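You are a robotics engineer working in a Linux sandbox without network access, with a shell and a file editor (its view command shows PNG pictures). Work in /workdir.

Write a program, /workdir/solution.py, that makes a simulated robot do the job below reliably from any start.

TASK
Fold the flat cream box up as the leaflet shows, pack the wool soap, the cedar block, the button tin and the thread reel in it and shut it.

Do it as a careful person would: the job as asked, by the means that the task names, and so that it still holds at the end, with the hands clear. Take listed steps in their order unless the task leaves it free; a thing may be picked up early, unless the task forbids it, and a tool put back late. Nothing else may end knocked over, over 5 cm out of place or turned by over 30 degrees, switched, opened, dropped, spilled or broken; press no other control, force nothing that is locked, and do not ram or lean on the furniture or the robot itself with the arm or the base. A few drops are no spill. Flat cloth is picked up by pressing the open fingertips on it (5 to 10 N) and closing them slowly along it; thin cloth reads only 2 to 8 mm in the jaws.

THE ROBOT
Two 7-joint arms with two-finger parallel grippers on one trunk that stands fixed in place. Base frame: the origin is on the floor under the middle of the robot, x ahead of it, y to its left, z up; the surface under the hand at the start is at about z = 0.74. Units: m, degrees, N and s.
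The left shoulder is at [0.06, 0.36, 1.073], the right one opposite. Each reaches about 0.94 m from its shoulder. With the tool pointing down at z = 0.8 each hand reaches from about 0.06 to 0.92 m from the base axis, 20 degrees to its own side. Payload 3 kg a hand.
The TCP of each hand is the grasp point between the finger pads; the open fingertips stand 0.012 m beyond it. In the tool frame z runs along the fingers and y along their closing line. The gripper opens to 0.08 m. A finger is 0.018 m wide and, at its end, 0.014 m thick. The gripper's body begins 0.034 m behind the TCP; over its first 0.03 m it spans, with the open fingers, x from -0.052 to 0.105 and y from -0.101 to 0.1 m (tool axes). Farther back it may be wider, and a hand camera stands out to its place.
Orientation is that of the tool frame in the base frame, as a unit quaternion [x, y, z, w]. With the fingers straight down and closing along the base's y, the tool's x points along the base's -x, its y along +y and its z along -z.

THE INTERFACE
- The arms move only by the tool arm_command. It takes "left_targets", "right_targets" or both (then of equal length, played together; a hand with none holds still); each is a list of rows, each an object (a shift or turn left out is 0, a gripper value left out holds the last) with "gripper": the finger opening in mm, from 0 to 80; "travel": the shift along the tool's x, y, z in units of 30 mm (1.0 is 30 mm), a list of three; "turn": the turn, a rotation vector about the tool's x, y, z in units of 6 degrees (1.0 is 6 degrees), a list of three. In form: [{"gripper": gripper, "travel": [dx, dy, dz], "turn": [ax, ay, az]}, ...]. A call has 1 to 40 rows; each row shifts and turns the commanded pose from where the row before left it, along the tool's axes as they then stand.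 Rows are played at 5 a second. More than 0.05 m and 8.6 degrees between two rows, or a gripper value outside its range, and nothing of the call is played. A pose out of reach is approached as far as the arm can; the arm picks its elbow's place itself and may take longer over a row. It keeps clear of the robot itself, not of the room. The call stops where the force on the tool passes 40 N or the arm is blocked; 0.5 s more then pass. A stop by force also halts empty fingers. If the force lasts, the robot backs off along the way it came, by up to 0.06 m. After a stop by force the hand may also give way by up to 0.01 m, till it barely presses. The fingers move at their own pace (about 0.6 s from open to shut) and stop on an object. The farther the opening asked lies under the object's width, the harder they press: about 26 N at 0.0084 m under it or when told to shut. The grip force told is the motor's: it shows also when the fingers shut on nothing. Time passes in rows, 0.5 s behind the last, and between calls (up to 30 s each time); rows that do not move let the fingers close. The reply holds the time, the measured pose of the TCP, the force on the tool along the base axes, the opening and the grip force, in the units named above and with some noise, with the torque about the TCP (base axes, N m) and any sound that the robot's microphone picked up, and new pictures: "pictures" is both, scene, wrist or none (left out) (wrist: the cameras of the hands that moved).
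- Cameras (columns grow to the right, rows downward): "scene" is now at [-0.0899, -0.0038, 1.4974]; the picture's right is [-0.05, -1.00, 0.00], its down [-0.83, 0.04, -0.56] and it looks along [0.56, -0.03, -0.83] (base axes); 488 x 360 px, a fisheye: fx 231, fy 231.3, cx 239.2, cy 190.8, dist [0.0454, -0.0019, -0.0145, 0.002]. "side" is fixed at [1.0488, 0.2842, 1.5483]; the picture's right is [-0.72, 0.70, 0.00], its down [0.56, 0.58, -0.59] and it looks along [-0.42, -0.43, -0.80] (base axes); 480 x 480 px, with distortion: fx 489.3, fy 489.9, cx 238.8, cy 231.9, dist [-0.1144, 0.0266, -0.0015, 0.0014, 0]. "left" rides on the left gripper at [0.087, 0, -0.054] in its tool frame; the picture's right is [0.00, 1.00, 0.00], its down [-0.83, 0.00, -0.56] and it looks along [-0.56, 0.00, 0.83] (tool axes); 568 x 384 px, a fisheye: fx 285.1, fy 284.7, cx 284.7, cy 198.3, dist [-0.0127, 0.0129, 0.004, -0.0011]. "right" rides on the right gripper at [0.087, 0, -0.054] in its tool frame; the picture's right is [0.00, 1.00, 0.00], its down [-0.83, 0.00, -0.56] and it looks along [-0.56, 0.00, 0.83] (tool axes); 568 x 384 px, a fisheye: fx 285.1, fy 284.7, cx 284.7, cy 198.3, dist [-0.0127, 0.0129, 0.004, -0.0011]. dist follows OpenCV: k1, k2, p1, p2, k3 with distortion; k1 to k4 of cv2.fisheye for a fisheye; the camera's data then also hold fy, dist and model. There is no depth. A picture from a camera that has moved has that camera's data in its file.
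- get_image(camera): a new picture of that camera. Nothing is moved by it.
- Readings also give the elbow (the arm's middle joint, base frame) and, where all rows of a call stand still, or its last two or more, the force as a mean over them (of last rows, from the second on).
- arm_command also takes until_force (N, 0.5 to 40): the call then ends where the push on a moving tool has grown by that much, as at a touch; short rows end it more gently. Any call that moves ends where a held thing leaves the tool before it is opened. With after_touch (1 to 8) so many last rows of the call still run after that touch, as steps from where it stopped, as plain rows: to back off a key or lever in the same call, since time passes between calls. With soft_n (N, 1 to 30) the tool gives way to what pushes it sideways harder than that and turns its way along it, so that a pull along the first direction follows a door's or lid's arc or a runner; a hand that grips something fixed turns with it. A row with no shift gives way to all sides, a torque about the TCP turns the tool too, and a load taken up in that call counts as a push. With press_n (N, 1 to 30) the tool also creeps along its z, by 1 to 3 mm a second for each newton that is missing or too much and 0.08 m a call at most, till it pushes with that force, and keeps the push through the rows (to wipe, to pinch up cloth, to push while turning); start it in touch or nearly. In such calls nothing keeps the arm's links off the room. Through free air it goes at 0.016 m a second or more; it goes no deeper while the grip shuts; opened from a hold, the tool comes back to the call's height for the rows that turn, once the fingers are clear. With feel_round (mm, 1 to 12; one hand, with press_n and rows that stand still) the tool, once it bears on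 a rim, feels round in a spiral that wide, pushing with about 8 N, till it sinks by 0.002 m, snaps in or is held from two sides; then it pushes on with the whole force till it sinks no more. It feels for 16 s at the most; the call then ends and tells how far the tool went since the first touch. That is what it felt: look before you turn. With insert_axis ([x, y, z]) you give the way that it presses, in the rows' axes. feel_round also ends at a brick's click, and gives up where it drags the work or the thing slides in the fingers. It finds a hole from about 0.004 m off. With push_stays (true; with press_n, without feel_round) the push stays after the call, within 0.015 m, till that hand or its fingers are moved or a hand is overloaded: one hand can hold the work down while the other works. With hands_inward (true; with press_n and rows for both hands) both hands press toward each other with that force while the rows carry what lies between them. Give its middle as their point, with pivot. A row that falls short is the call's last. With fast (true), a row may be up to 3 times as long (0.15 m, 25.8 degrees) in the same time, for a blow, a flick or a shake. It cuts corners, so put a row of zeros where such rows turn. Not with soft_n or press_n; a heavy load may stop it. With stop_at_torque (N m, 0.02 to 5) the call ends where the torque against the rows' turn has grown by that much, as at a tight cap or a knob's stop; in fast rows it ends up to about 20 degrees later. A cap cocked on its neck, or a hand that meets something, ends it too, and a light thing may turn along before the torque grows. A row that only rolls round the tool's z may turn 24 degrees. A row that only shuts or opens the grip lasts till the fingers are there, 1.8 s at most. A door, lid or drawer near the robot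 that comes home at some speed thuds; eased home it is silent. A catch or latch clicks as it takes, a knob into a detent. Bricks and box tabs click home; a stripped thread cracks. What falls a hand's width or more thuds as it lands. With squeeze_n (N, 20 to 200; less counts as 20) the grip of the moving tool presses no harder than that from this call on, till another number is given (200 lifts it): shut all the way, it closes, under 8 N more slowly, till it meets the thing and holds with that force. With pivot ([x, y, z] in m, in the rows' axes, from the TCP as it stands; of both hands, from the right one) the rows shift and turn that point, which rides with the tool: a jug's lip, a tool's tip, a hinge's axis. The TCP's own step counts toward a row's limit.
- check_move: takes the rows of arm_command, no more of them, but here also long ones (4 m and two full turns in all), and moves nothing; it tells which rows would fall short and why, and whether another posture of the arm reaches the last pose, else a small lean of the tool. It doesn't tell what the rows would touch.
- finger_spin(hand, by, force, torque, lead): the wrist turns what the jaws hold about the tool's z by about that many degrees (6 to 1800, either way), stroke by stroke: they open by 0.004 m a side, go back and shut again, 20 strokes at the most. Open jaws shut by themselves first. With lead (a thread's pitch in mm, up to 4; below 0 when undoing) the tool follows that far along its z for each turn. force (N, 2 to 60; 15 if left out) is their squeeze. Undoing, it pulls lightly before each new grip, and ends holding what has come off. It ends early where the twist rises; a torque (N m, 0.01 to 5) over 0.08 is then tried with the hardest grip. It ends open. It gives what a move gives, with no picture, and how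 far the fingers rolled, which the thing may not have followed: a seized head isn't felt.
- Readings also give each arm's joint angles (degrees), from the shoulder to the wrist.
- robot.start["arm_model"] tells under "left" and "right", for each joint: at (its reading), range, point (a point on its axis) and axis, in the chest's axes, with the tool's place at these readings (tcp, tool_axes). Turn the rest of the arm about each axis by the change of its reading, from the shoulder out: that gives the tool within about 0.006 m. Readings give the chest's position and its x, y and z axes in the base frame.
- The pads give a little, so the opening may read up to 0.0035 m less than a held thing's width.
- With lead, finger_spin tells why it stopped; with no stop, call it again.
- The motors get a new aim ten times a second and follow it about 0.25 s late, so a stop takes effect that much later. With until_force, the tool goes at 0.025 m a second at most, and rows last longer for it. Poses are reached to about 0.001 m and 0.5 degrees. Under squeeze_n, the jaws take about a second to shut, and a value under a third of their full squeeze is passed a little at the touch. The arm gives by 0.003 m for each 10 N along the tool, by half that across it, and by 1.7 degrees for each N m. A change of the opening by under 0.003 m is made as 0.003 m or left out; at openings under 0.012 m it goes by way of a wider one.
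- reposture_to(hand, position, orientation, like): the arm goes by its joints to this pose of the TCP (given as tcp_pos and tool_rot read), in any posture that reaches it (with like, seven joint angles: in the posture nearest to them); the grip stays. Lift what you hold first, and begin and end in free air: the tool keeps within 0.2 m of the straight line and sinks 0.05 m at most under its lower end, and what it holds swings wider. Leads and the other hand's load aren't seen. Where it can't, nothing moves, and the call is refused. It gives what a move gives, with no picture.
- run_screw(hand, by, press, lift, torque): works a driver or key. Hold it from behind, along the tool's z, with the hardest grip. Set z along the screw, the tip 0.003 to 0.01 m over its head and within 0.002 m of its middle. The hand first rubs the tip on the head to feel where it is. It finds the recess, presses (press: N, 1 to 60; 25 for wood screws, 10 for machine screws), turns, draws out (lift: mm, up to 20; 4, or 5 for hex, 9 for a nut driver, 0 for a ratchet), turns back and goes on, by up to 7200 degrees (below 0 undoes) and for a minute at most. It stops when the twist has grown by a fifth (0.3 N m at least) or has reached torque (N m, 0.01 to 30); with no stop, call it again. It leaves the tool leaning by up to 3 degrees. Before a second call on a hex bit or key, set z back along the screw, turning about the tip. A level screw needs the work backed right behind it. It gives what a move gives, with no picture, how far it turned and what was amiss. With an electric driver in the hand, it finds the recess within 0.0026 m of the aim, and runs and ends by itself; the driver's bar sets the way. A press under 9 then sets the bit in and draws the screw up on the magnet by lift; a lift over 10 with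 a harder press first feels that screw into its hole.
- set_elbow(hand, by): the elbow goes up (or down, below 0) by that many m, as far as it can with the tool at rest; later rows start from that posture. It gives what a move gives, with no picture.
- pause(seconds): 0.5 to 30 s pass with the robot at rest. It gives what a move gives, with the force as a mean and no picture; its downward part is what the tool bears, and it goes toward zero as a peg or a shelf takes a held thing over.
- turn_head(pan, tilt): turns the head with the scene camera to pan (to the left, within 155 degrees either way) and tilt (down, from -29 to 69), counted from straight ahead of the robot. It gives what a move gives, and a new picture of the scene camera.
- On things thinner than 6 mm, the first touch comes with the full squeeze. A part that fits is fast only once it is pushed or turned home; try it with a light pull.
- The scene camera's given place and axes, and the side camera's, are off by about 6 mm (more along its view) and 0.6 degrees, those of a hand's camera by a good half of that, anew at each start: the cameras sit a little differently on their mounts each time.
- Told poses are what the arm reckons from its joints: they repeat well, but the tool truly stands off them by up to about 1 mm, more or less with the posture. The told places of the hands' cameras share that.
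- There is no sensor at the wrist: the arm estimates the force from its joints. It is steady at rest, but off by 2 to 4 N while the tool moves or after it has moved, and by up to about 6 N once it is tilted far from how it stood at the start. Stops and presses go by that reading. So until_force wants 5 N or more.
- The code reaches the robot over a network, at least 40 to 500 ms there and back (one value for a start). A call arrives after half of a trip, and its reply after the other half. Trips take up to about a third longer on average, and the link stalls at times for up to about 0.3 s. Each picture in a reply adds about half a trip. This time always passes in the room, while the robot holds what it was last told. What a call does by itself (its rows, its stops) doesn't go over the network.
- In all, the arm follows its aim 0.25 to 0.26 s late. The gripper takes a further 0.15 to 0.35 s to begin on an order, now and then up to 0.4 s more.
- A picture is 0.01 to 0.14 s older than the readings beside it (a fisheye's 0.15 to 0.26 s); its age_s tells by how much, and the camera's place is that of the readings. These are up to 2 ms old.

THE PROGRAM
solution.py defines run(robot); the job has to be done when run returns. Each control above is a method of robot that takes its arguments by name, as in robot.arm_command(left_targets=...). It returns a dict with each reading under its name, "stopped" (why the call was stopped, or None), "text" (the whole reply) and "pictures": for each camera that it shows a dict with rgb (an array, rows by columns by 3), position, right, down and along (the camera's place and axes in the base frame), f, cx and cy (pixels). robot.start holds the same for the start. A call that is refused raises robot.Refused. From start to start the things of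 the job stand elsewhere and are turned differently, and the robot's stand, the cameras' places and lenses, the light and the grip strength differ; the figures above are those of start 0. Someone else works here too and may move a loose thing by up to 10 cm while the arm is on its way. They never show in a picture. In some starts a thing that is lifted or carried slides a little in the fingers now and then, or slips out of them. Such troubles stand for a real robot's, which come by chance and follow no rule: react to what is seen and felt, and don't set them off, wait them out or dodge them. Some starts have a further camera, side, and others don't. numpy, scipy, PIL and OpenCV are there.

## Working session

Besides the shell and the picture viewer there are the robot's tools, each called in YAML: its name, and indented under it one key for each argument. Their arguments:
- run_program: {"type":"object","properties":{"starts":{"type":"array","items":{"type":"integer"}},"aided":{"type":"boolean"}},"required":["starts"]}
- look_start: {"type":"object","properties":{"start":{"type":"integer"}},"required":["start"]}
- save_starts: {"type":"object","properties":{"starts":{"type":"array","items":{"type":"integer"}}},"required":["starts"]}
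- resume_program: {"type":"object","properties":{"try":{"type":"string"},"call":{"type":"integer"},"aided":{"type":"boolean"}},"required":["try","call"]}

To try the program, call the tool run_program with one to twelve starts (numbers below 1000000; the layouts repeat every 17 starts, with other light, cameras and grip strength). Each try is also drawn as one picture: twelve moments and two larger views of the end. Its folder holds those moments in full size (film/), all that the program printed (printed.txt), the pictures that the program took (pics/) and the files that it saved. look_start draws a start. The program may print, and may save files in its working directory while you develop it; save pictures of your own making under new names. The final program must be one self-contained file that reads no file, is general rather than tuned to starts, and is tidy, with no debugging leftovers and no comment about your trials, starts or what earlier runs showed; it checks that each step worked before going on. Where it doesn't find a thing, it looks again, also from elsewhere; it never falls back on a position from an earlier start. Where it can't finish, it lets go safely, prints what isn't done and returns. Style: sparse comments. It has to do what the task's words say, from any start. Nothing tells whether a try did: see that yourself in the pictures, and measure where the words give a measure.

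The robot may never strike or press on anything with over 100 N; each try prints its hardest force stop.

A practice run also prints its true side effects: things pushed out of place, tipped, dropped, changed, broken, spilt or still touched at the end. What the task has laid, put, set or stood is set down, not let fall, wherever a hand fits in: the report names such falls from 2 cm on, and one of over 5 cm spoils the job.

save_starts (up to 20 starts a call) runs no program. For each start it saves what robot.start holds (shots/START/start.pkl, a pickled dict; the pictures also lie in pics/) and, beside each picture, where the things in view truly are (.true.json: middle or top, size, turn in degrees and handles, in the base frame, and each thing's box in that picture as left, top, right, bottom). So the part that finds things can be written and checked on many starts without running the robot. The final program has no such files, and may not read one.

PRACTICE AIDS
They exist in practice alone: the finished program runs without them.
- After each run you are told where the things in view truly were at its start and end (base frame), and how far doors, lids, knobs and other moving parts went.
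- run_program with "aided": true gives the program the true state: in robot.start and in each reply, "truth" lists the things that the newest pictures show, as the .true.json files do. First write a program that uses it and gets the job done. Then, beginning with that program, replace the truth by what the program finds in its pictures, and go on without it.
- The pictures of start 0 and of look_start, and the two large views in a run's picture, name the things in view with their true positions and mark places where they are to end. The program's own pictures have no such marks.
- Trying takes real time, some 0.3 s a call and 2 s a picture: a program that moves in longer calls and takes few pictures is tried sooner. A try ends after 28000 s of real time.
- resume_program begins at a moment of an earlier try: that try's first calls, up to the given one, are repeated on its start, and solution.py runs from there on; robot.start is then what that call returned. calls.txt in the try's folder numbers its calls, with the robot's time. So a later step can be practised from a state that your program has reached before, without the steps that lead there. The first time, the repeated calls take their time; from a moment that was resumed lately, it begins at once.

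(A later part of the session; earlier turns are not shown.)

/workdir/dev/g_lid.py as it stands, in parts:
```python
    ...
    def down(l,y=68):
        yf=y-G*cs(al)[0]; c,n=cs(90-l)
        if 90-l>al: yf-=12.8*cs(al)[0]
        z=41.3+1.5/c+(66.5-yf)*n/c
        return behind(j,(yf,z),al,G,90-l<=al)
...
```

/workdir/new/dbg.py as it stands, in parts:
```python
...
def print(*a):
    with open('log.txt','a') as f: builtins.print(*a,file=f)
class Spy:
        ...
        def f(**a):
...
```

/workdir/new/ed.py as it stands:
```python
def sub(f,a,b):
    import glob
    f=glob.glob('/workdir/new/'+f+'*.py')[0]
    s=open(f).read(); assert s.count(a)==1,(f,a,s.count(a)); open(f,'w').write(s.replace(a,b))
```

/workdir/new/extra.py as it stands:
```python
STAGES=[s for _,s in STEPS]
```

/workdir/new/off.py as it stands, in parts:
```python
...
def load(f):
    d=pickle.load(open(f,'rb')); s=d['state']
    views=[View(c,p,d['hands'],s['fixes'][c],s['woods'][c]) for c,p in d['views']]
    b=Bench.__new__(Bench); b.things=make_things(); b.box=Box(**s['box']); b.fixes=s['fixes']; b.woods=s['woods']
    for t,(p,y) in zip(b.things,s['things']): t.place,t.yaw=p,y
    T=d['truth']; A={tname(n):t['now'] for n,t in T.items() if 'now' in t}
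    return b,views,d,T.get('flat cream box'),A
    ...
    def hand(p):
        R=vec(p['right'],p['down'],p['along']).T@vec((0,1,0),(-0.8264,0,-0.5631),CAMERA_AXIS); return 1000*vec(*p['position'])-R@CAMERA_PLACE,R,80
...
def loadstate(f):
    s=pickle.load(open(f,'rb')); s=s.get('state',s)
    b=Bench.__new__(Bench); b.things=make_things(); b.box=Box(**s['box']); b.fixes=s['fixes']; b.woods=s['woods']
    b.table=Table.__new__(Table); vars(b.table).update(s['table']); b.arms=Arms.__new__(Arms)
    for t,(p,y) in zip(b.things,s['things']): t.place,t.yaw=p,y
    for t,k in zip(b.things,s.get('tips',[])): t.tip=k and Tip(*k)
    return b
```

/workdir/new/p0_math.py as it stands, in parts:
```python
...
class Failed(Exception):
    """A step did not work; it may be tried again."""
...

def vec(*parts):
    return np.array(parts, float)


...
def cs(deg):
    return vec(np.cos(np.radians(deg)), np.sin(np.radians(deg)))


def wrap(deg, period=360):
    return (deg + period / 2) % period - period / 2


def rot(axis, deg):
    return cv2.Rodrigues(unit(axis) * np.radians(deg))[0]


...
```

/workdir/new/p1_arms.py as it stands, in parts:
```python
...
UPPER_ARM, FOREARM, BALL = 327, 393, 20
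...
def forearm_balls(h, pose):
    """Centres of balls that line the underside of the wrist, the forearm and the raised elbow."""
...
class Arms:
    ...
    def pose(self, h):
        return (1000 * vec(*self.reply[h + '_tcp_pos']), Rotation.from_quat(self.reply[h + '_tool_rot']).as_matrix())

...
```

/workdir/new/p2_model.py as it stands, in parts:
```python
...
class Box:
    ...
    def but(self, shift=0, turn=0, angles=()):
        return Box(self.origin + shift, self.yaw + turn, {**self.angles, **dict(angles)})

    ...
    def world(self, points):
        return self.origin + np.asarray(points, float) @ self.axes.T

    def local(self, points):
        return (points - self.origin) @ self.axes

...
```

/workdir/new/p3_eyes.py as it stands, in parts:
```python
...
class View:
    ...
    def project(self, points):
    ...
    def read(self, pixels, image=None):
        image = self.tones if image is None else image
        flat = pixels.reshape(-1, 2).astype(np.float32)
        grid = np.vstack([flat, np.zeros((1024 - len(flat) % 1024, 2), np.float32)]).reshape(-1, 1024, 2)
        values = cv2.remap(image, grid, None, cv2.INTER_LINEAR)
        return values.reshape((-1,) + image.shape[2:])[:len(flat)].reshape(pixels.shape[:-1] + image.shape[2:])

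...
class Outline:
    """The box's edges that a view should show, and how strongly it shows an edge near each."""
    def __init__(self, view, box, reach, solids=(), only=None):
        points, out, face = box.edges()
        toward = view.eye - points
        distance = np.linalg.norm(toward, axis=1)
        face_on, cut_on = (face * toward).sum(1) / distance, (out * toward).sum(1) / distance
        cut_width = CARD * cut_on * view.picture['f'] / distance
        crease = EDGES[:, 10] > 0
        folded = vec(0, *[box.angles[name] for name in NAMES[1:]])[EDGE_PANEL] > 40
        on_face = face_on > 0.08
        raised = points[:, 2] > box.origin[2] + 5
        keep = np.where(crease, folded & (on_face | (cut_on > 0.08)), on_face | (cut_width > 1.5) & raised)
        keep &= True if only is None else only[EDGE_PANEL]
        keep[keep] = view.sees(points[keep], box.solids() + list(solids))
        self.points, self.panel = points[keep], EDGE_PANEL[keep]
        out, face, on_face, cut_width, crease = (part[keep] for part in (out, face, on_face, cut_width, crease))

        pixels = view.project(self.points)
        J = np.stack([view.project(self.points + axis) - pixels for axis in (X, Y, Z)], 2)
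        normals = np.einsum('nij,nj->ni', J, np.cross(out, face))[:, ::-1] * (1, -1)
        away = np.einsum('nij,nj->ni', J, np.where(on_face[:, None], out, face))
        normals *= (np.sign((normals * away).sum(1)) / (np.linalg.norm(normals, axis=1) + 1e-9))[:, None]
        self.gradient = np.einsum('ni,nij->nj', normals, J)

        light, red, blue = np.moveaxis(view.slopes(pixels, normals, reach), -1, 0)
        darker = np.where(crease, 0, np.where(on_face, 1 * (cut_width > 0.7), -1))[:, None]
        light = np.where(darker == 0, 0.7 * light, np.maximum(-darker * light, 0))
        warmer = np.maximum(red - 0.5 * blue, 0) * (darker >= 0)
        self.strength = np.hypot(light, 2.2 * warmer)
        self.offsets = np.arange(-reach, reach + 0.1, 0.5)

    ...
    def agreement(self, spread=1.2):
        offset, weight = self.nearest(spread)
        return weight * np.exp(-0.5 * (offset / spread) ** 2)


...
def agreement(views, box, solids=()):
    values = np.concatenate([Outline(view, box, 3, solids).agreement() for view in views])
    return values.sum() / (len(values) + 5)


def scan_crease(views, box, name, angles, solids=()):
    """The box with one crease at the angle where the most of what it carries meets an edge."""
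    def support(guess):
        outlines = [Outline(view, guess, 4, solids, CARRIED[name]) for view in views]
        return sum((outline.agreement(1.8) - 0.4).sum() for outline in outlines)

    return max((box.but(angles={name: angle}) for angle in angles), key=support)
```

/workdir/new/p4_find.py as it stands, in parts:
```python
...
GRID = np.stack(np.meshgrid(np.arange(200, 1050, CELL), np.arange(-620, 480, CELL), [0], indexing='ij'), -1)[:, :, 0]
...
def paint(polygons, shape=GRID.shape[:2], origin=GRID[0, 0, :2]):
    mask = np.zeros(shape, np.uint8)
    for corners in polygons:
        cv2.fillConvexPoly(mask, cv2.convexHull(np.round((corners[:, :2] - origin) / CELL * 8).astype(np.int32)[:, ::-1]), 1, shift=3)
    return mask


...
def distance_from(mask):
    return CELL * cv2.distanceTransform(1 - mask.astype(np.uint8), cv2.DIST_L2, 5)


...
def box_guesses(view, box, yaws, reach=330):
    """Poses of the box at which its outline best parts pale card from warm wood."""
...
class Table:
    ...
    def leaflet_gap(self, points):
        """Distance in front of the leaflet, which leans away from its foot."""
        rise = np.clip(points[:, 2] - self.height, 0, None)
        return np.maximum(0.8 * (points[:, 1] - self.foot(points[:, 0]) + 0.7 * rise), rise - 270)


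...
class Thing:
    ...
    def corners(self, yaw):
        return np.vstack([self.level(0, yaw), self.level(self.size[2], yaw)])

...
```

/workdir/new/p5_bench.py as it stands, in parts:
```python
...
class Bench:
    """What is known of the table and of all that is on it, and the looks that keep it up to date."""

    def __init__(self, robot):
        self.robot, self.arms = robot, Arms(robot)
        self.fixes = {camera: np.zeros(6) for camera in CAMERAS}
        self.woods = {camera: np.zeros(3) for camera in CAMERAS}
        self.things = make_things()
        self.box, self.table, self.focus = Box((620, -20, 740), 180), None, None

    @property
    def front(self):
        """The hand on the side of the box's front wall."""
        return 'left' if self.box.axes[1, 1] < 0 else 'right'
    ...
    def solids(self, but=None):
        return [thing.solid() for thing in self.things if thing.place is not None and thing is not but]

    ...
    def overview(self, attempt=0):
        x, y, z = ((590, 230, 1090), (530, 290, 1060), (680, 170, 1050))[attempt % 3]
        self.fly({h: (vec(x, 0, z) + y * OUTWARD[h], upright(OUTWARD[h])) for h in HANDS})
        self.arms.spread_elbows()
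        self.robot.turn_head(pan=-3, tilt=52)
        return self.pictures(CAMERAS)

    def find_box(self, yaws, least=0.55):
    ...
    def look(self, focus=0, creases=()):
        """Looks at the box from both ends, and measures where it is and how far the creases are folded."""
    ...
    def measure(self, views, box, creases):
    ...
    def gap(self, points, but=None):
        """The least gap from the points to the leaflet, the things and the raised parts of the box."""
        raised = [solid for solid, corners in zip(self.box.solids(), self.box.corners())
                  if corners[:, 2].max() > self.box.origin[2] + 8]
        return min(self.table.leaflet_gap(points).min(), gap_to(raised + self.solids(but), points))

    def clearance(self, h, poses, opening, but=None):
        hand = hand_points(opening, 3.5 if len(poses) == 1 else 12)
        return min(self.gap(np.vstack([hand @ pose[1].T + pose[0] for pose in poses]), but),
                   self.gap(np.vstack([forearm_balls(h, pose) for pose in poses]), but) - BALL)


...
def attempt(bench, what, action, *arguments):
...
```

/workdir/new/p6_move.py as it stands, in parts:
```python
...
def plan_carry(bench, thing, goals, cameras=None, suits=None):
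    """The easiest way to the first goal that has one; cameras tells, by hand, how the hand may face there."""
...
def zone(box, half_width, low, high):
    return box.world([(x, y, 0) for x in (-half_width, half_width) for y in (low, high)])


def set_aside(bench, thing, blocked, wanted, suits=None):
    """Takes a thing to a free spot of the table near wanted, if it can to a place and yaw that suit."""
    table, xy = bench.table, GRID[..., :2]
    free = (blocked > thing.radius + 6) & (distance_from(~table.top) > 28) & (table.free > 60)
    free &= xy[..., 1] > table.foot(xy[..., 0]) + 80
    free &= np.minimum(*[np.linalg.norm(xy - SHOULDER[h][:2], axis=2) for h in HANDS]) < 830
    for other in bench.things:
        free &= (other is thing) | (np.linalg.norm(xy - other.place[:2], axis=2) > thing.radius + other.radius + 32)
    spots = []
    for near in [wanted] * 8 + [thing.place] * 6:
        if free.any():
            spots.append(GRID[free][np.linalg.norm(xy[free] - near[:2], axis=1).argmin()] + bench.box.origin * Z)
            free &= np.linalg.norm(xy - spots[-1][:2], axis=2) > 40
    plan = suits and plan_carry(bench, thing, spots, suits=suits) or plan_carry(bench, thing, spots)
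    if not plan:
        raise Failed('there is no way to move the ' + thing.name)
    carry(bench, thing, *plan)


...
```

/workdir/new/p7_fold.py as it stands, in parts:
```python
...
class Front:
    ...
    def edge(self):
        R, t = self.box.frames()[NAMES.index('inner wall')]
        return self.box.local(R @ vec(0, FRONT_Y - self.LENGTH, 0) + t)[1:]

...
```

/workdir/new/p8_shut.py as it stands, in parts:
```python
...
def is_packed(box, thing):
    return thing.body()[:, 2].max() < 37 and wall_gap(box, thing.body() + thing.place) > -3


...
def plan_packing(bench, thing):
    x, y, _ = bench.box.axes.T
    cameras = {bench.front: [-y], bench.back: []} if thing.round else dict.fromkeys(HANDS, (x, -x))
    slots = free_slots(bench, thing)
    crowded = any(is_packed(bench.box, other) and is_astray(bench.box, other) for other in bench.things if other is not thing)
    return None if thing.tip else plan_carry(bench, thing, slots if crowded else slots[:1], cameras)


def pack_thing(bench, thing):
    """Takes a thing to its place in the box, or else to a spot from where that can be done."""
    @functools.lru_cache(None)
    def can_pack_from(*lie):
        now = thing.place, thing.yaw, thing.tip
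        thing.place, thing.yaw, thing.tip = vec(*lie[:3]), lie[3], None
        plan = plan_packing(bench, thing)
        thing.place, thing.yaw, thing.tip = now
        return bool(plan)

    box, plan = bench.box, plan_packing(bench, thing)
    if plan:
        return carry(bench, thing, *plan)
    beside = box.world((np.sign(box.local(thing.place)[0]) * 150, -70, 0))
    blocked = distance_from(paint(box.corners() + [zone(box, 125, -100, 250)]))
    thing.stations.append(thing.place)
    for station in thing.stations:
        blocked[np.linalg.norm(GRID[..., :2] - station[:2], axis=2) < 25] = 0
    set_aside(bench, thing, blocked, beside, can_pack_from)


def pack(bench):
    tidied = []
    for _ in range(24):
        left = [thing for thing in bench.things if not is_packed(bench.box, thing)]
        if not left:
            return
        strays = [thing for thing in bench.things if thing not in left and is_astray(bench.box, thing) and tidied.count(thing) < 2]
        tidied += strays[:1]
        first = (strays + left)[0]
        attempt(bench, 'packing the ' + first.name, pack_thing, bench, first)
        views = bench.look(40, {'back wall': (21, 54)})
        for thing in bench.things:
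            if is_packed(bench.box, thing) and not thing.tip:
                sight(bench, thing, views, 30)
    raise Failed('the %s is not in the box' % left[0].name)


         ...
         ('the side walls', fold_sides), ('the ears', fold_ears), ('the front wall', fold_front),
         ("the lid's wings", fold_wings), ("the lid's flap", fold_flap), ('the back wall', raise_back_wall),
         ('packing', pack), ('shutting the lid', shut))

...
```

```bash
cd /workdir/new && python3 - <<'E'
from ed import sub
sub('p0','''def vec(*parts):''','''@contextlib.contextmanager
def supposing(owner, **values):
    before = {name: getattr(owner, name) for name in values}
    vars(owner).update(values)
    try:
        yield
    finally:
        vars(owner).update(before)


def vec(*parts):''')
sub('p5','''        return min(self.gap(np.vstack([hand @ pose[1].T + pose[0] for pose in poses]), but),
                   self.gap(np.vstack([forearm_balls(h, pose) for pose in poses]), but) - BALL)
''','''        arm = np.vstack([forearm_balls(h, pose) for pose in poses])
        return min(self.gap(np.vstack([hand @ pose[1].T + pose[0] for pose in poses]), but),
                   (self.table.leaflet_gap(arm).min() if self.may_brush_lid else self.gap(arm, but)) - BALL)
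''')
sub('p5','''keep it up to date."""

''','''keep it up to date."""

    may_brush_lid = False

''')
sub('p6','''    if not plan:
        raise Failed('there is no way to move the ' + thing.name)
''','''    with supposing(bench, may_brush_lid=True):
        plan = plan or plan_carry(bench, thing, spots)
    if not plan:
        raise Failed('there is no way to move the ' + thing.name)
''')
s=open('p8_shut.py').read()
a=s.index('def pack_thing'); b=s.index('def pack(bench)')
s=s[:a]+'''def can_pack(bench, thing, x, y, z, yaw):
    """Whether the thing could be packed from there, with the back wall raised."""
    back = bench.box.angles['back wall']
    with supposing(bench, box=bench.box.but(angles={'back wall': back if back > 20 else 36})):
        with supposing(thing, place=vec(x, y, z), yaw=yaw, tip=None):
            return bool(plan_packing(bench, thing))


def bring_near(bench, thing):
    box = bench.box
    beside = box.world((np.sign(box.local(thing.place)[0]) * 150, -70, 0))
    blocked = distance_from(paint(box.corners() + [zone(box, 125, -100, 270)]))
    thing.stations.append(thing.place)
    for station in thing.stations:
        blocked[np.linalg.norm(GRID[..., :2] - station[:2], axis=2) < 25] = 0
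    set_aside(bench, thing, blocked, beside, functools.lru_cache(None)(functools.partial(can_pack, bench, thing)))


def fetch(bench):
    """While the lid still lies flat, brings near what it will be in the way of."""
    for thing in bench.things:
        if not can_pack(bench, thing, *thing.place, thing.yaw):
            attempt(bench, 'fetching the ' + thing.name, bring_near, bench, thing)
    bench.look(40)


def pack_thing(bench, thing):
    plan = plan_packing(bench, thing)
    if plan:
        carry(bench, thing, *plan)
    else:
        bring_near(bench, thing)


'''+s[b:]
s=s.replace('''("the lid's flap", fold_flap), ('the back wall', raise_back_wall),
         ('packing', pack),''','''("the lid's flap", fold_flap), ('fetching the things', fetch),
         ('the back wall', raise_back_wall), ('packing', pack),''')
open('p8_shut.py','w').write(s)
E
cat > o8.py <<'E'
exec(open('off.py').read())
import time, multiprocessing
def carry(bench,thing,goal,yaw,grasp,way):
    c=bench.clearance(grasp.hand,[grasp.pose(thing.place,thing.yaw)],grasp.opening,thing)
    thing.place,thing.yaw,thing.tip=goal,yaw*(not thing.round),None; LOG.append('%s %s%d/%d'%(thing.name[-4:],grasp.hand[0],grasp.turn,grasp.tilt)+(' >%d,%d'%tuple(goal[:2]))*(not is_packed(bench.box,thing))+(' c%d'%c)*int(c<8))
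def one(f):
    global LOG
    b=loadstate(f); LOG=[]; t0=time.time()
    with supposing(b,box=b.box.but(angles={'back wall':0})):
        for t in b.things:
            try:
                if not can_pack(b,t,*t.place,t.yaw): bring_near(b,t)
            except Failed as e: LOG.append(str(e))
    LOG.append('||')
    for t in b.things:
        for i in range(6):
            if is_packed(b.box,t): break
            try: pack_thing(b,t)
            except Failed as e: LOG.append(str(e)); break
    return '%s %ds '%(f[8:19],time.time()-t0)+'; '.join(LOG)
for r in multiprocessing.Pool(3).imap(one,sys.argv[1:]): print(r)
E
nproc; OMP_NUM_THREADS=1 timeout 550 python3 o8.py $(cat packstates)
```

```text
2
120_start66 12s soap r0/-38 >776,128; lock l90/19 >840,204; reel l120/19 >744,204; ||; soap l0/0; lock l0/-10;  tin l180/0; reel l30/0
120_start67 11s lock l180/-19 >744,188; ||; soap l0/0; lock l180/0;  tin l90/0; reel l90/0
120_start70 10s soap l90/-29 >764,152; lock l0/-29 >780,56; ||; soap l180/0; lock l0/-10;  tin l90/0; reel l90/0
120_start71 10s soap l0/-29 >740,56; ||; soap l180/0; lock r180/0;  tin l90/0; reel l90/0
120_start83 12s soap r0/-38 >776,136; lock l90/19 >844,208; reel l120/19 >736,208; ||; soap l0/0; lock l0/-10;  tin l180/0; reel l30/0
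120_start84 9s ||; soap l0/0; lock r0/0;  tin l60/0; reel l90/0
118_start58 9s soap l195/-29 >744,188; ||; soap l180/0; lock l0/10;  tin l90/0; reel l90/0
118_start59 13s soap r180/19 >736,44 c6; ||; soap l0/0; lock r0/-10 >736,44; lock l0/0;  tin l90/0; reel l90/0
118_start66 10s soap r345/-38 >752,160; lock l270/-29 >844,200; reel l120/19 >824,120; ||; soap l0/0; lock l0/10;  tin l180/0; reel l150/10
118_start67 12s ||; soap l0/0; lock r150/-19 >752,116 c2; lock l180/0;  tin l90/0; reel l90/0
118_start73 11s soap l270/-38 >748,116; ||; soap l0/0; lock l270/-19 >748,116; lock l0/0;  tin l90/0; reel l90/0
118_start89 10s lock l0/19 >784,-36; ||; soap r180/-10; lock r180/-10;  tin r270/0; reel r210/0
115_start57 11s ||; soap l180/-19; lock r180/-19;  tin l90/0; reel l180/0 >440,128; reel l150/0
114_start42 12s soap r0/-29 >736,152; lock r180/10 >752,56; ||; soap l0/0; lock l0/0;  tin l90/0; reel l90/0
114_start43 9s ||; soap r180/0; lock r0/-19 c7;  tin l90/0; reel l60/0
114_start44 10s soap r180/-19 >744,-52; ||; soap r180/0; lock r0/-19;  tin l90/0; reel l30/0
114_start51 10s soap l180/19 >744,104; ||; soap l0/0; lock r180/10;  tin l90/0; reel l180/0
114_start55 10s lock l0/10 >780,-24; ||; soap r0/10; lock r180/-10;  tin r270/0; reel r300/0
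107_start28 10s soap r0/19 >744,-32; ||; soap l180/-10; lock l0/0;  tin l90/0; reel l90/0
107_start29 11s soap r180/-29 >740,52; ||; soap l0/0; lock r180/-10;  tin l90/0; reel l180/0
107_start30 90s soap r288/-29 >796,-24; lock l345/-38 >828,68; ||; soap r0/-10 >796,-68 c5; soap r0/-10 >824,-72 c3; soap r0/-10 >804,-92; soap r345/-10 >796,-116 c5; soap r345/-10 >820,-124 c7; soap r0/-10 >796,-144 c5; lock l0/-19;  tin l60/0; reel l90/0
107_start31 9s ||; soap r0/-10; lock r180/0;  tin l90/0; reel l90/0
107_start33 9s lock l180/-19 >840,200; ||; soap l0/0; lock l0/10;  tin l90/0; reel l90/0
```

```bash
cd /workdir/new && python3 - <<'E'
from ed import sub
sub('p8','''        first = (strays + left)[0]
''','''        first = strays[0] if strays else next_thing(bench, left)
''')
sub('p8','''def pack(bench):''','''def next_thing(bench, left):
    """The round things go in last, since the fingers need their room to set the others down."""
    due = sorted((thing for thing in left if thing.round == left[0].round), key=lambda thing: len(thing.stations) // 2)
    return next((thing for thing in due if plan_packing(bench, thing)), due[0])


def pack(bench):''')
s=open('o8.py').read()
a=s.index("    for t in b.things:\n        for i in range(6)"); b=s.index("    return '%s %ds")
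s=s[:a]+'''    for i in range(12):
        left=[t for t in b.things if not is_packed(b.box,t)]
        if not left: break
        try: pack_thing(b,next_thing(b,left))
        except Failed as e: LOG.append(str(e))
'''+s[b:]
open('o8.py','w').write(s)
sub('p3','''def scan_crease(''','''def scan_place(views, box, solids=()):
    """A few poses of the box, within 120 mm of the given one, at which most of its edges meet an edge."""
    steps, turns = np.arange(-120, 121, 5), np.arange(-30, 31, 3)
    shifts = np.stack(np.meshgrid(steps, steps, 0, indexing='ij'), -1).reshape(-1, 1, 3)
    score = np.zeros((len(turns), len(shifts)))
    for view in views:
        slopes = np.array(np.gradient(cv2.GaussianBlur(view.tones, (0, 0), 1), axis=(1, 0))) * (1, 2.2, 1.1)
        slopes /= np.sqrt((slopes ** 2).sum((0, 3), keepdims=True) + 0.03 ** 2)
        across = np.dstack([(slopes[0] ** 2 - slopes[1] ** 2).sum(2), 2 * slopes.prod(0).sum(2)])
        across = cv2.GaussianBlur(np.float32(across * view.lit[..., None]), (0, 0), 2.5)
        outline = Outline(view, box, 1, solids)
        points, gradient = outline.points[::2], outline.gradient[::2]
        for k, turn in enumerate(turns):
            places = box.but(turn=turn).world(box.local(points)) + shifts
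            pixels = view.project(places)
            dx, dy = np.moveaxis(view.project(places + outline.along[::2] @ rot(Z, turn).T) - pixels, -1, 0)
            found = view.read(pixels, across)
            score[k] -= ((found[..., 0] * (dx ** 2 - dy ** 2) + found[..., 1] * 2 * dx * dy) / (dx ** 2 + dy ** 2 + 0.01)).sum(1)
    for _ in range(3):
        k, i = np.unravel_index(score.argmax(), score.shape)
        score[:, np.linalg.norm(shifts - shifts[i], axis=2)[:, 0] < 9] = 0
        yield box.but(shifts[i, 0], turns[k])


def scan_crease(''')
sub('p3',"        points, gradient = outline.points[::2], outline.gradient[::2]\n","")
sub('p3',"box.local(points)) + shifts","box.local(outline.points[::2])) + shifts")
sub('p3','''        pixels = view.project(self.points)
''','''        self.along, pixels = np.cross(out, face), view.project(self.points)
''')
sub('p3',"J, np.cross(out, face))","J, self.along)")
E
OMP_NUM_THREADS=1 timeout 550 python3 o8.py ../runs/107_start30/state_312.pkl ../runs/120_start83/state_422.pkl
cat > o10.py <<'E'
exec(open('off.py').read())
import time, multiprocessing
rng=np.random.default_rng(int(sys.argv[1]))
F=sorted(glob.glob('/workdir/runs/120*/look_*.pkl')+glob.glob('/workdir/runs/118*/look_*.pkl')); F=list(rng.choice(F,int(sys.argv[2]),False))+['/workdir/runs/120_start83/look_445.pkl']
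def one(a):
    f,sh,tu=a
    b,views,d,t,A=load(f)
    if not t: return ''
    true=b.box.but(1000*vec(*t['centre'][:2],0)-b.box.origin*(1,1,0),wrap(t['yaw']-b.box.yaw)); prior=true.but(sh,tu); t0=time.time()
    G=list(scan_place(views,prior,b.solids())); dt=time.time()-t0
    err=lambda g:'%.0f/%.0f'%(np.linalg.norm(g.origin-true.origin),abs(wrap(g.yaw-true.yaw)))
    O=[box_guesses(v,prior,prior.yaw+np.arange(-45,46,3))[0] for v in views]
    m=b.measure(views,G[0],d['creases'])
    return '%s %s %.1fs new %s -> %s ag%.2f old %s'%(f[14:-4],err(prior),dt,' '.join(map(err,G)),err(m),agreement(views,m,b.solids()),' '.join(map(err,O)))
for r in multiprocessing.Pool(2).imap(one,[(f,vec(*cs(rng.uniform(0,360))*rng.uniform(10,100),0),rng.uniform(-20,20)) for f in F]): print(r)
E
OMP_NUM_THREADS=1 timeout 400 python3 o10.py 0 36
```

```text
107_start30 79s soap r288/-29 >796,-24; lock l345/-38 >828,68; ||; lock l0/-19; soap r0/-10 >796,-68 c5; soap r0/-10 >824,-72 c3; soap r0/-10 >804,-92; soap r345/-10 >796,-116 c5; soap r345/-10 >820,-124 c7; soap r0/-10 >796,-144 c5; soap r345/19 >844,-88; soap r345/19 >820,-152 c4; soap r30/-19 >800,24 c3; soap l0/-10;  tin l60/0
120_start83 10s soap r0/-38 >776,136; lock l90/19 >844,208; reel l120/19 >736,208; ||; soap l0/0; lock l0/-10;  tin l180/0; reel l30/0
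118_start89/look_527 90/17 2.3s new 3/1 10/4 7/1 -> 1/0 ag0.67 old 8/1 334/4
120_start67/look_392 61/7 1.8s new 4/2 13/2 7/1 -> 1/0 ag0.74 old 22/1 393/1
120_start66/look_162 40/4 1.5s new 3/2 8/2 13/2 -> 1/1 ag0.85 old 9/1 5/1
118_start66/look_736 30/5 2.2s new 5/2 6/2 14/2 -> 2/0 ag0.73 old 6/1 34/1
118_start58/look_277 85/11 1.4s new 3/1 12/1 9/4 -> 1/0 ag0.75 old 9/2 4/1
118_start66/look_1105 89/18 1.7s new 2/0 11/0 9/3 -> 2/0 ag0.72 old 10/3 46/0
118_start58/look_259 24/2 1.5s new 2/1 8/2 10/1 -> 1/0 ag0.73 old 2/1 4/1
120_start83/look_143 31/18 1.6s new 1/0 10/0 11/0 -> 1/0 ag0.86 old 4/0 3/0
120_start70/look_281 28/16 1.7s new 2/1 10/2 12/1 -> 1/1 ag0.73 old 4/2 4/2
120_start71/look_356 37/7 2.2s new 4/1 8/1 8/2 -> 1/0 ag0.76 old 3/1 362/2
118_start58/look_144 95/5 1.8s new 0/1 10/1 10/1 -> 0/0 ag0.87 old 3/1 6/2
118_start89/look_333 67/17 1.9s new 3/1 8/2 13/4 -> 1/0 ag0.74 old 21/1 333/1
118_start66/look_653 96/0 2.3s new 1/0 10/3 10/0 -> 2/0 ag0.71 old 103/12 55/0
120_start71/look_250 66/20 2.1s new 1/1 10/1 9/2 -> 1/0 ag0.76 old 5/1 2/1
118_start58/look_192 51/10 1.7s new 4/1 12/2 6/1 -> 1/0 ag0.80 old 8/2 212/5
118_start58/look_079 58/11 1.4s new 3/1 9/1 11/1 -> 0/0 ag0.89 old 0/1 4/1
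120_start70/look_506 76/8 2.2s new 1/1 10/2 10/4 -> 1/0 ag0.72 old 98/11 395/7
120_start67/look_123 20/9 1.5s new 2/0 9/0 12/0 -> 0/0 ag0.87 old 4/0 1/0
118_start89/look_507 97/19 2.1s new 4/1 8/2 8/2 -> 1/0 ag0.69 old 28/2 371/14
120_start70/look_285 98/18 1.9s new 4/0 14/0 6/0 -> 2/1 ag0.69 old 3/0 3/0
118_start66/look_1035 98/16 1.9s new 3/1 8/2 12/1 -> 2/0 ag0.71 old 9/2 76/1
118_start67/look_424 53/11 2.3s new 3/1 7/1 9/2 -> 1/0 ag0.70 old 5/2 69/2
120_start83/look_310 93/9 1.4s new 2/0 8/0 10/3 -> 1/0 ag0.76 old 4/0 4/0
118_start58/look_524 50/17 2.4s new 3/1 12/1 8/1 -> 1/0 ag0.72 old 5/4 342/4
120_start71/look_429 76/5 2.2s new 2/2 8/1 11/1 -> 0/0 ag0.69 old 9/4 60/1
118_start59/look_148 75/19 1.6s new 4/1 7/2 12/1 -> 0/0 ag0.79 old 24/8 3/1
118_start89/look_434 56/17 2.0s new 2/1 8/2 9/1 -> 1/0 ag0.71 old 43/1 10/2
120_start70/look_070 86/17 1.4s new 2/1 10/1 11/1 -> 1/0 ag0.90 old 4/1 3/1
118_start66/look_513 49/19 2.0s new 5/1 9/2 6/1 -> 2/0 ag0.72 old 11/2 20/2
120_start71/look_256 33/10 1.6s new 3/2 13/1 10/1 -> 1/0 ag0.68 old 5/2 6/2
120_start70/look_381 30/15 2.1s new 5/0 20/0 6/0 -> 4/0 ag0.63 old 21/3 29/3
118_start73/look_541 63/2 1.9s new 1/1 9/1 11/4 -> 1/1 ag0.71 old 91/2 49/1
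120_start66/look_119 60/8 1.6s new 2/1 9/1 12/1 -> 1/1 ag0.87 old 5/1 3/1
120_start66/look_329 84/5 1.6s new 2/2 12/2 9/1 -> 2/1 ag0.71 old 6/1 5/1
120_start66/look_379 43/2 1.8s new 7/2 21/2 5/2 -> 6/0 ag0.64 old 24/2 26/1
118_start73/look_476 86/14 2.2s new 4/1 9/2 7/1 -> 1/1 ag0.70 old 10/4 337/4
120_start83/look_445 92/18 2.2s new 4/0 6/0 9/3 -> 1/0 ag0.56 old 164/9 82/0
```

```bash
cd /workdir/new && python3 - <<'E'
from ed import sub
sub('p6','''    with supposing(bench, may_brush_lid=True):
        plan = plan or plan_carry(bench, thing, spots)
''','')
sub('p8','''    plan = plan_packing(bench, thing)
    if plan:
        carry(bench, thing, *plan)
    else:
        bring_near(bench, thing)
''','''    with supposing(bench, may_brush_lid=len(thing.stations) > 3):
        plan = plan_packing(bench, thing)
        if plan:
            carry(bench, thing, *plan)
        else:
            bring_near(bench, thing)
''')
sub('p8','''        if not can_pack(bench, thing, *thing.place, thing.yaw):
            attempt(''','''        while len(thing.stations) < 2 and not can_pack(bench, thing, *thing.place, thing.yaw):
            attempt(''')
sub('p8',"key=lambda thing: len(thing.stations) // 2)","key=lambda thing: len(thing.stations) // 3)")
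sub('p5','''            for view in views:
                yield box_guesses(view, self.box, yaws)[0]

        yaws = self.box.yaw + np.arange(-45, 46, 3)
''','''            yield from scan_place(views, self.box, self.solids())

''')
sub('p5',"best > 0.58","best > 0.66")
sub('p5',"            self.find_box(yaws, 0.42)\n","            self.box = next(scan_place(self.overview(), self.box, self.solids()))\n")
sub('p5',"def find_box(self, yaws, least=0.55):","def find_box(self):")
sub('p5',"box_guesses(views[0], self.box, yaws):","box_guesses(views[0], self.box, range(0, 360, 3)):")
sub('p5',"agreement([view], box) > least:","agreement([view], box) > 0.55:")
sub('p5',"self.find_box(range(0, 360, 3))","self.find_box()")
E
OMP_NUM_THREADS=1 timeout 550 python3 o8.py $(cat packstates); for d in ../runs/120*; do grep -B2 -A1 -h "^$(grep -m1 'STOP.*force' $d/log.txt | awk '{print $2}') " $d/trace.txt | cut -c1-200; echo; done; grep -A3 '^113 ' ../runs/120_start70/trace.txt
```

```text
120_start66 15s soap r0/-38 >776,128; lock l90/19 >840,204; reel l120/19 >744,204; ||; soap l0/0; lock l0/-10;  tin l180/0; reel l30/0
120_start67 16s lock l180/-19 >744,188; ||; soap l0/0; lock l180/0;  tin l90/0; reel l90/0
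120_start70 16s soap l90/-29 >764,152; lock l0/-29 >780,56; ||; soap l180/0; lock l0/-10;  tin l90/0; reel l90/0
120_start71 14s soap l0/-29 >740,56; ||; soap l180/0; lock r180/0;  tin l90/0; reel l90/0
120_start83 15s soap r0/-38 >776,136; lock l90/19 >844,208; reel l120/19 >736,208; ||; soap l0/0; lock l0/-10;  tin l180/0; reel l30/0
120_start84 15s ||; soap l0/0; lock r0/0;  tin l60/0; reel l90/0
118_start58 13s soap l195/-29 >744,188; ||; soap l180/0; lock l0/10;  tin l90/0; reel l90/0
118_start59 21s soap r180/19 >736,44 c6; ||; soap l0/0; lock r0/-10 >736,44; lock l0/0;  tin l90/0; reel l90/0
118_start66 14s soap r345/-38 >752,160; lock l270/-29 >844,200; reel l120/19 >824,120; ||; soap l0/0; lock l0/10;  tin l180/0; reel l150/10
118_start67 16s ||; soap l0/0; lock r150/-19 >752,116 c2; lock l180/0;  tin l90/0; reel l90/0
118_start73 15s soap l270/-38 >748,116; ||; soap l0/0; lock l270/-19 >748,116; lock l0/0;  tin l90/0; reel l90/0
118_start89 16s lock l0/19 >784,-36; ||; soap r180/-10; lock r180/-10;  tin r270/0; reel r210/0
115_start57 14s ||; soap l180/-19; lock r180/-19;  tin l90/0; reel l180/0 >440,128; reel l150/0
114_start42 16s soap r0/-29 >736,152; lock r180/10 >752,56; ||; soap l0/0; lock l0/0;  tin l90/0; reel l90/0
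114_start43 15s ||; soap r180/0; lock r0/-19 c7;  tin l90/0; reel l60/0
114_start44 13s soap r180/-19 >744,-52; ||; soap r180/0; lock r0/-19;  tin l90/0; reel l30/0
114_start51 15s soap l180/19 >744,104; ||; soap l0/0; lock r180/10;  tin l90/0; reel l180/0
114_start55 15s lock l0/10 >780,-24; ||; soap r0/10; lock r180/-10;  tin r270/0; reel r300/0
107_start28 14s soap r0/19 >744,-32; ||; soap l180/-10; lock l0/0;  tin l90/0; reel l90/0
107_start29 17s soap r180/-29 >740,52; ||; soap l0/0; lock r180/-10;  tin l90/0; reel l180/0
107_start30 35s soap r288/-29 >796,-24; lock l345/-38 >828,68; ||; lock l0/-19; soap r0/-10 >796,-68 c5; soap r0/-10 >824,-72 c3; soap r0/-10 >804,-92; soap r0/-19;  tin l60/0; reel l90/0
107_start31 13s ||; soap r0/-10; lock r180/0;  tin l90/0; reel l90/0
107_start33 11s lock l180/-19 >840,200; ||; soap l0/0; lock l0/10;  tin l90/0; reel l90/0
131 202 lift<action L[124.1 -5 23.6] lag[3.4 -0.8 -1.8] F[7 -3 -1] g0 r F[-2 4 20] o0.7 l360 e-250
132 204 lift<action L[138.8 -34.3 17.1] lag[-0.3 0.2 0.4] F[-1 2 -2] g0 r F[-1 5 21] o0.3 l437 e-250
133 207 push_over<action L[133.2 -34.7 3 ] lag[0 0 0] F[-2 0 -1] g1 o0.0 l435 e-250
134 209 ease_off<attempt L[132.7 -34.7 3.2] lag[-0.5 0 0.2] F[-1 0 -1] g17 R[-14.5 41.9 6.3] lag[-0.4 -0.7 -0.1] F[0 2 2] g80 o0.1 l435 e-249


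94 118 lift<action L[124.2 -4.3 24.3] lag[3.6 0.1 -1 ] F[7 -1 -0] g0 r F[0 0 22] o0.7 l305 e-279
95 120 lift<action L[139.3 -32.7 16.8] lag[0.2 1.9 0.1] F[-1 0 2] g0 r F[0 0 22] o0.3 l386 e-279
96 123 push_over<action L[134.3 -32.9 3.8] lag[0 0 0] F[0 2 1] g10 o0.0 l383 e-279
97 124 ease_off<attempt L[133.9 -32.9 3.8] lag[-0.4 0 0 ] F[1 2 1] g26 R[-14.4 42 5.4] lag[0.1 -0.3 0 ] F[-1 0 1] g80 o0.2 l383 e-280

64 99 fly<slide_blank L[0.3 -39.4 27.5] lag[0.2 0.6 -0.5] F[0 -1 1] g80 R[1 160.7 28.3] lag[1 0.7 0.3] F[0 0 -2] g80 o0.2 l245 e-343
65 103 slide_blank<attempt L[0.7 -40.3 2.8] lag[-0.7 0.5 7.3] F[3 -2 15] g80 R[0.3 160.1 2.7] lag[-1 -0.5 6.3] F[3 2 15] g80 o0.4 l239 e-338
66 106 slide_blank<attempt L[-12.3 -107.9 3.5] lag[0 0 0] F[0 -3 2] g80 R[-42.2 89.3 3.3] lag[0 0 0] F[1 -1 4] g80 o0.0 l266 e-322
67 108 ease_off<attempt L[-12.4 -107.4 3.5] lag[-0.1 0.5 0 ] F[0 -2 2] g80 R[-42.2 89.6 3.2] lag[0 0.3 0 ] F[0 -2 3] g80 o0.2 l265 e-322



113 148 come_down<push_over L[137.3 -34.7 59.1] lag[0.1 -0.2 0.4] F[0 0 1] g0 r F[2 2 23] o0.3 l386 e-279
114 151 come_down<push_over L[137.3 -34.3 10.7] lag[0.1 0.2 -1 ] F[-1 1 0] g0 r F[2 2 23] o0.3 l379 e-279
115 153 push_over<action L[135.3 -34.5 3.5] lag[0 0 0] F[1 -2 1] g10 o0.0 l377 e-279
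116 155 ease_off<attempt L[135.6 -34.6 3.5] lag[0.3 -0.1 0 ] F[1 0 1] g26 R[-14.3 43 5.4] lag[-0.1 0 -0.1] F[0 0 2] g80 o0.2 l377 e-280
```

```bash
cd /workdir/new && cp extra.plain extra.py && ./bld
```

```text
(no output)
```

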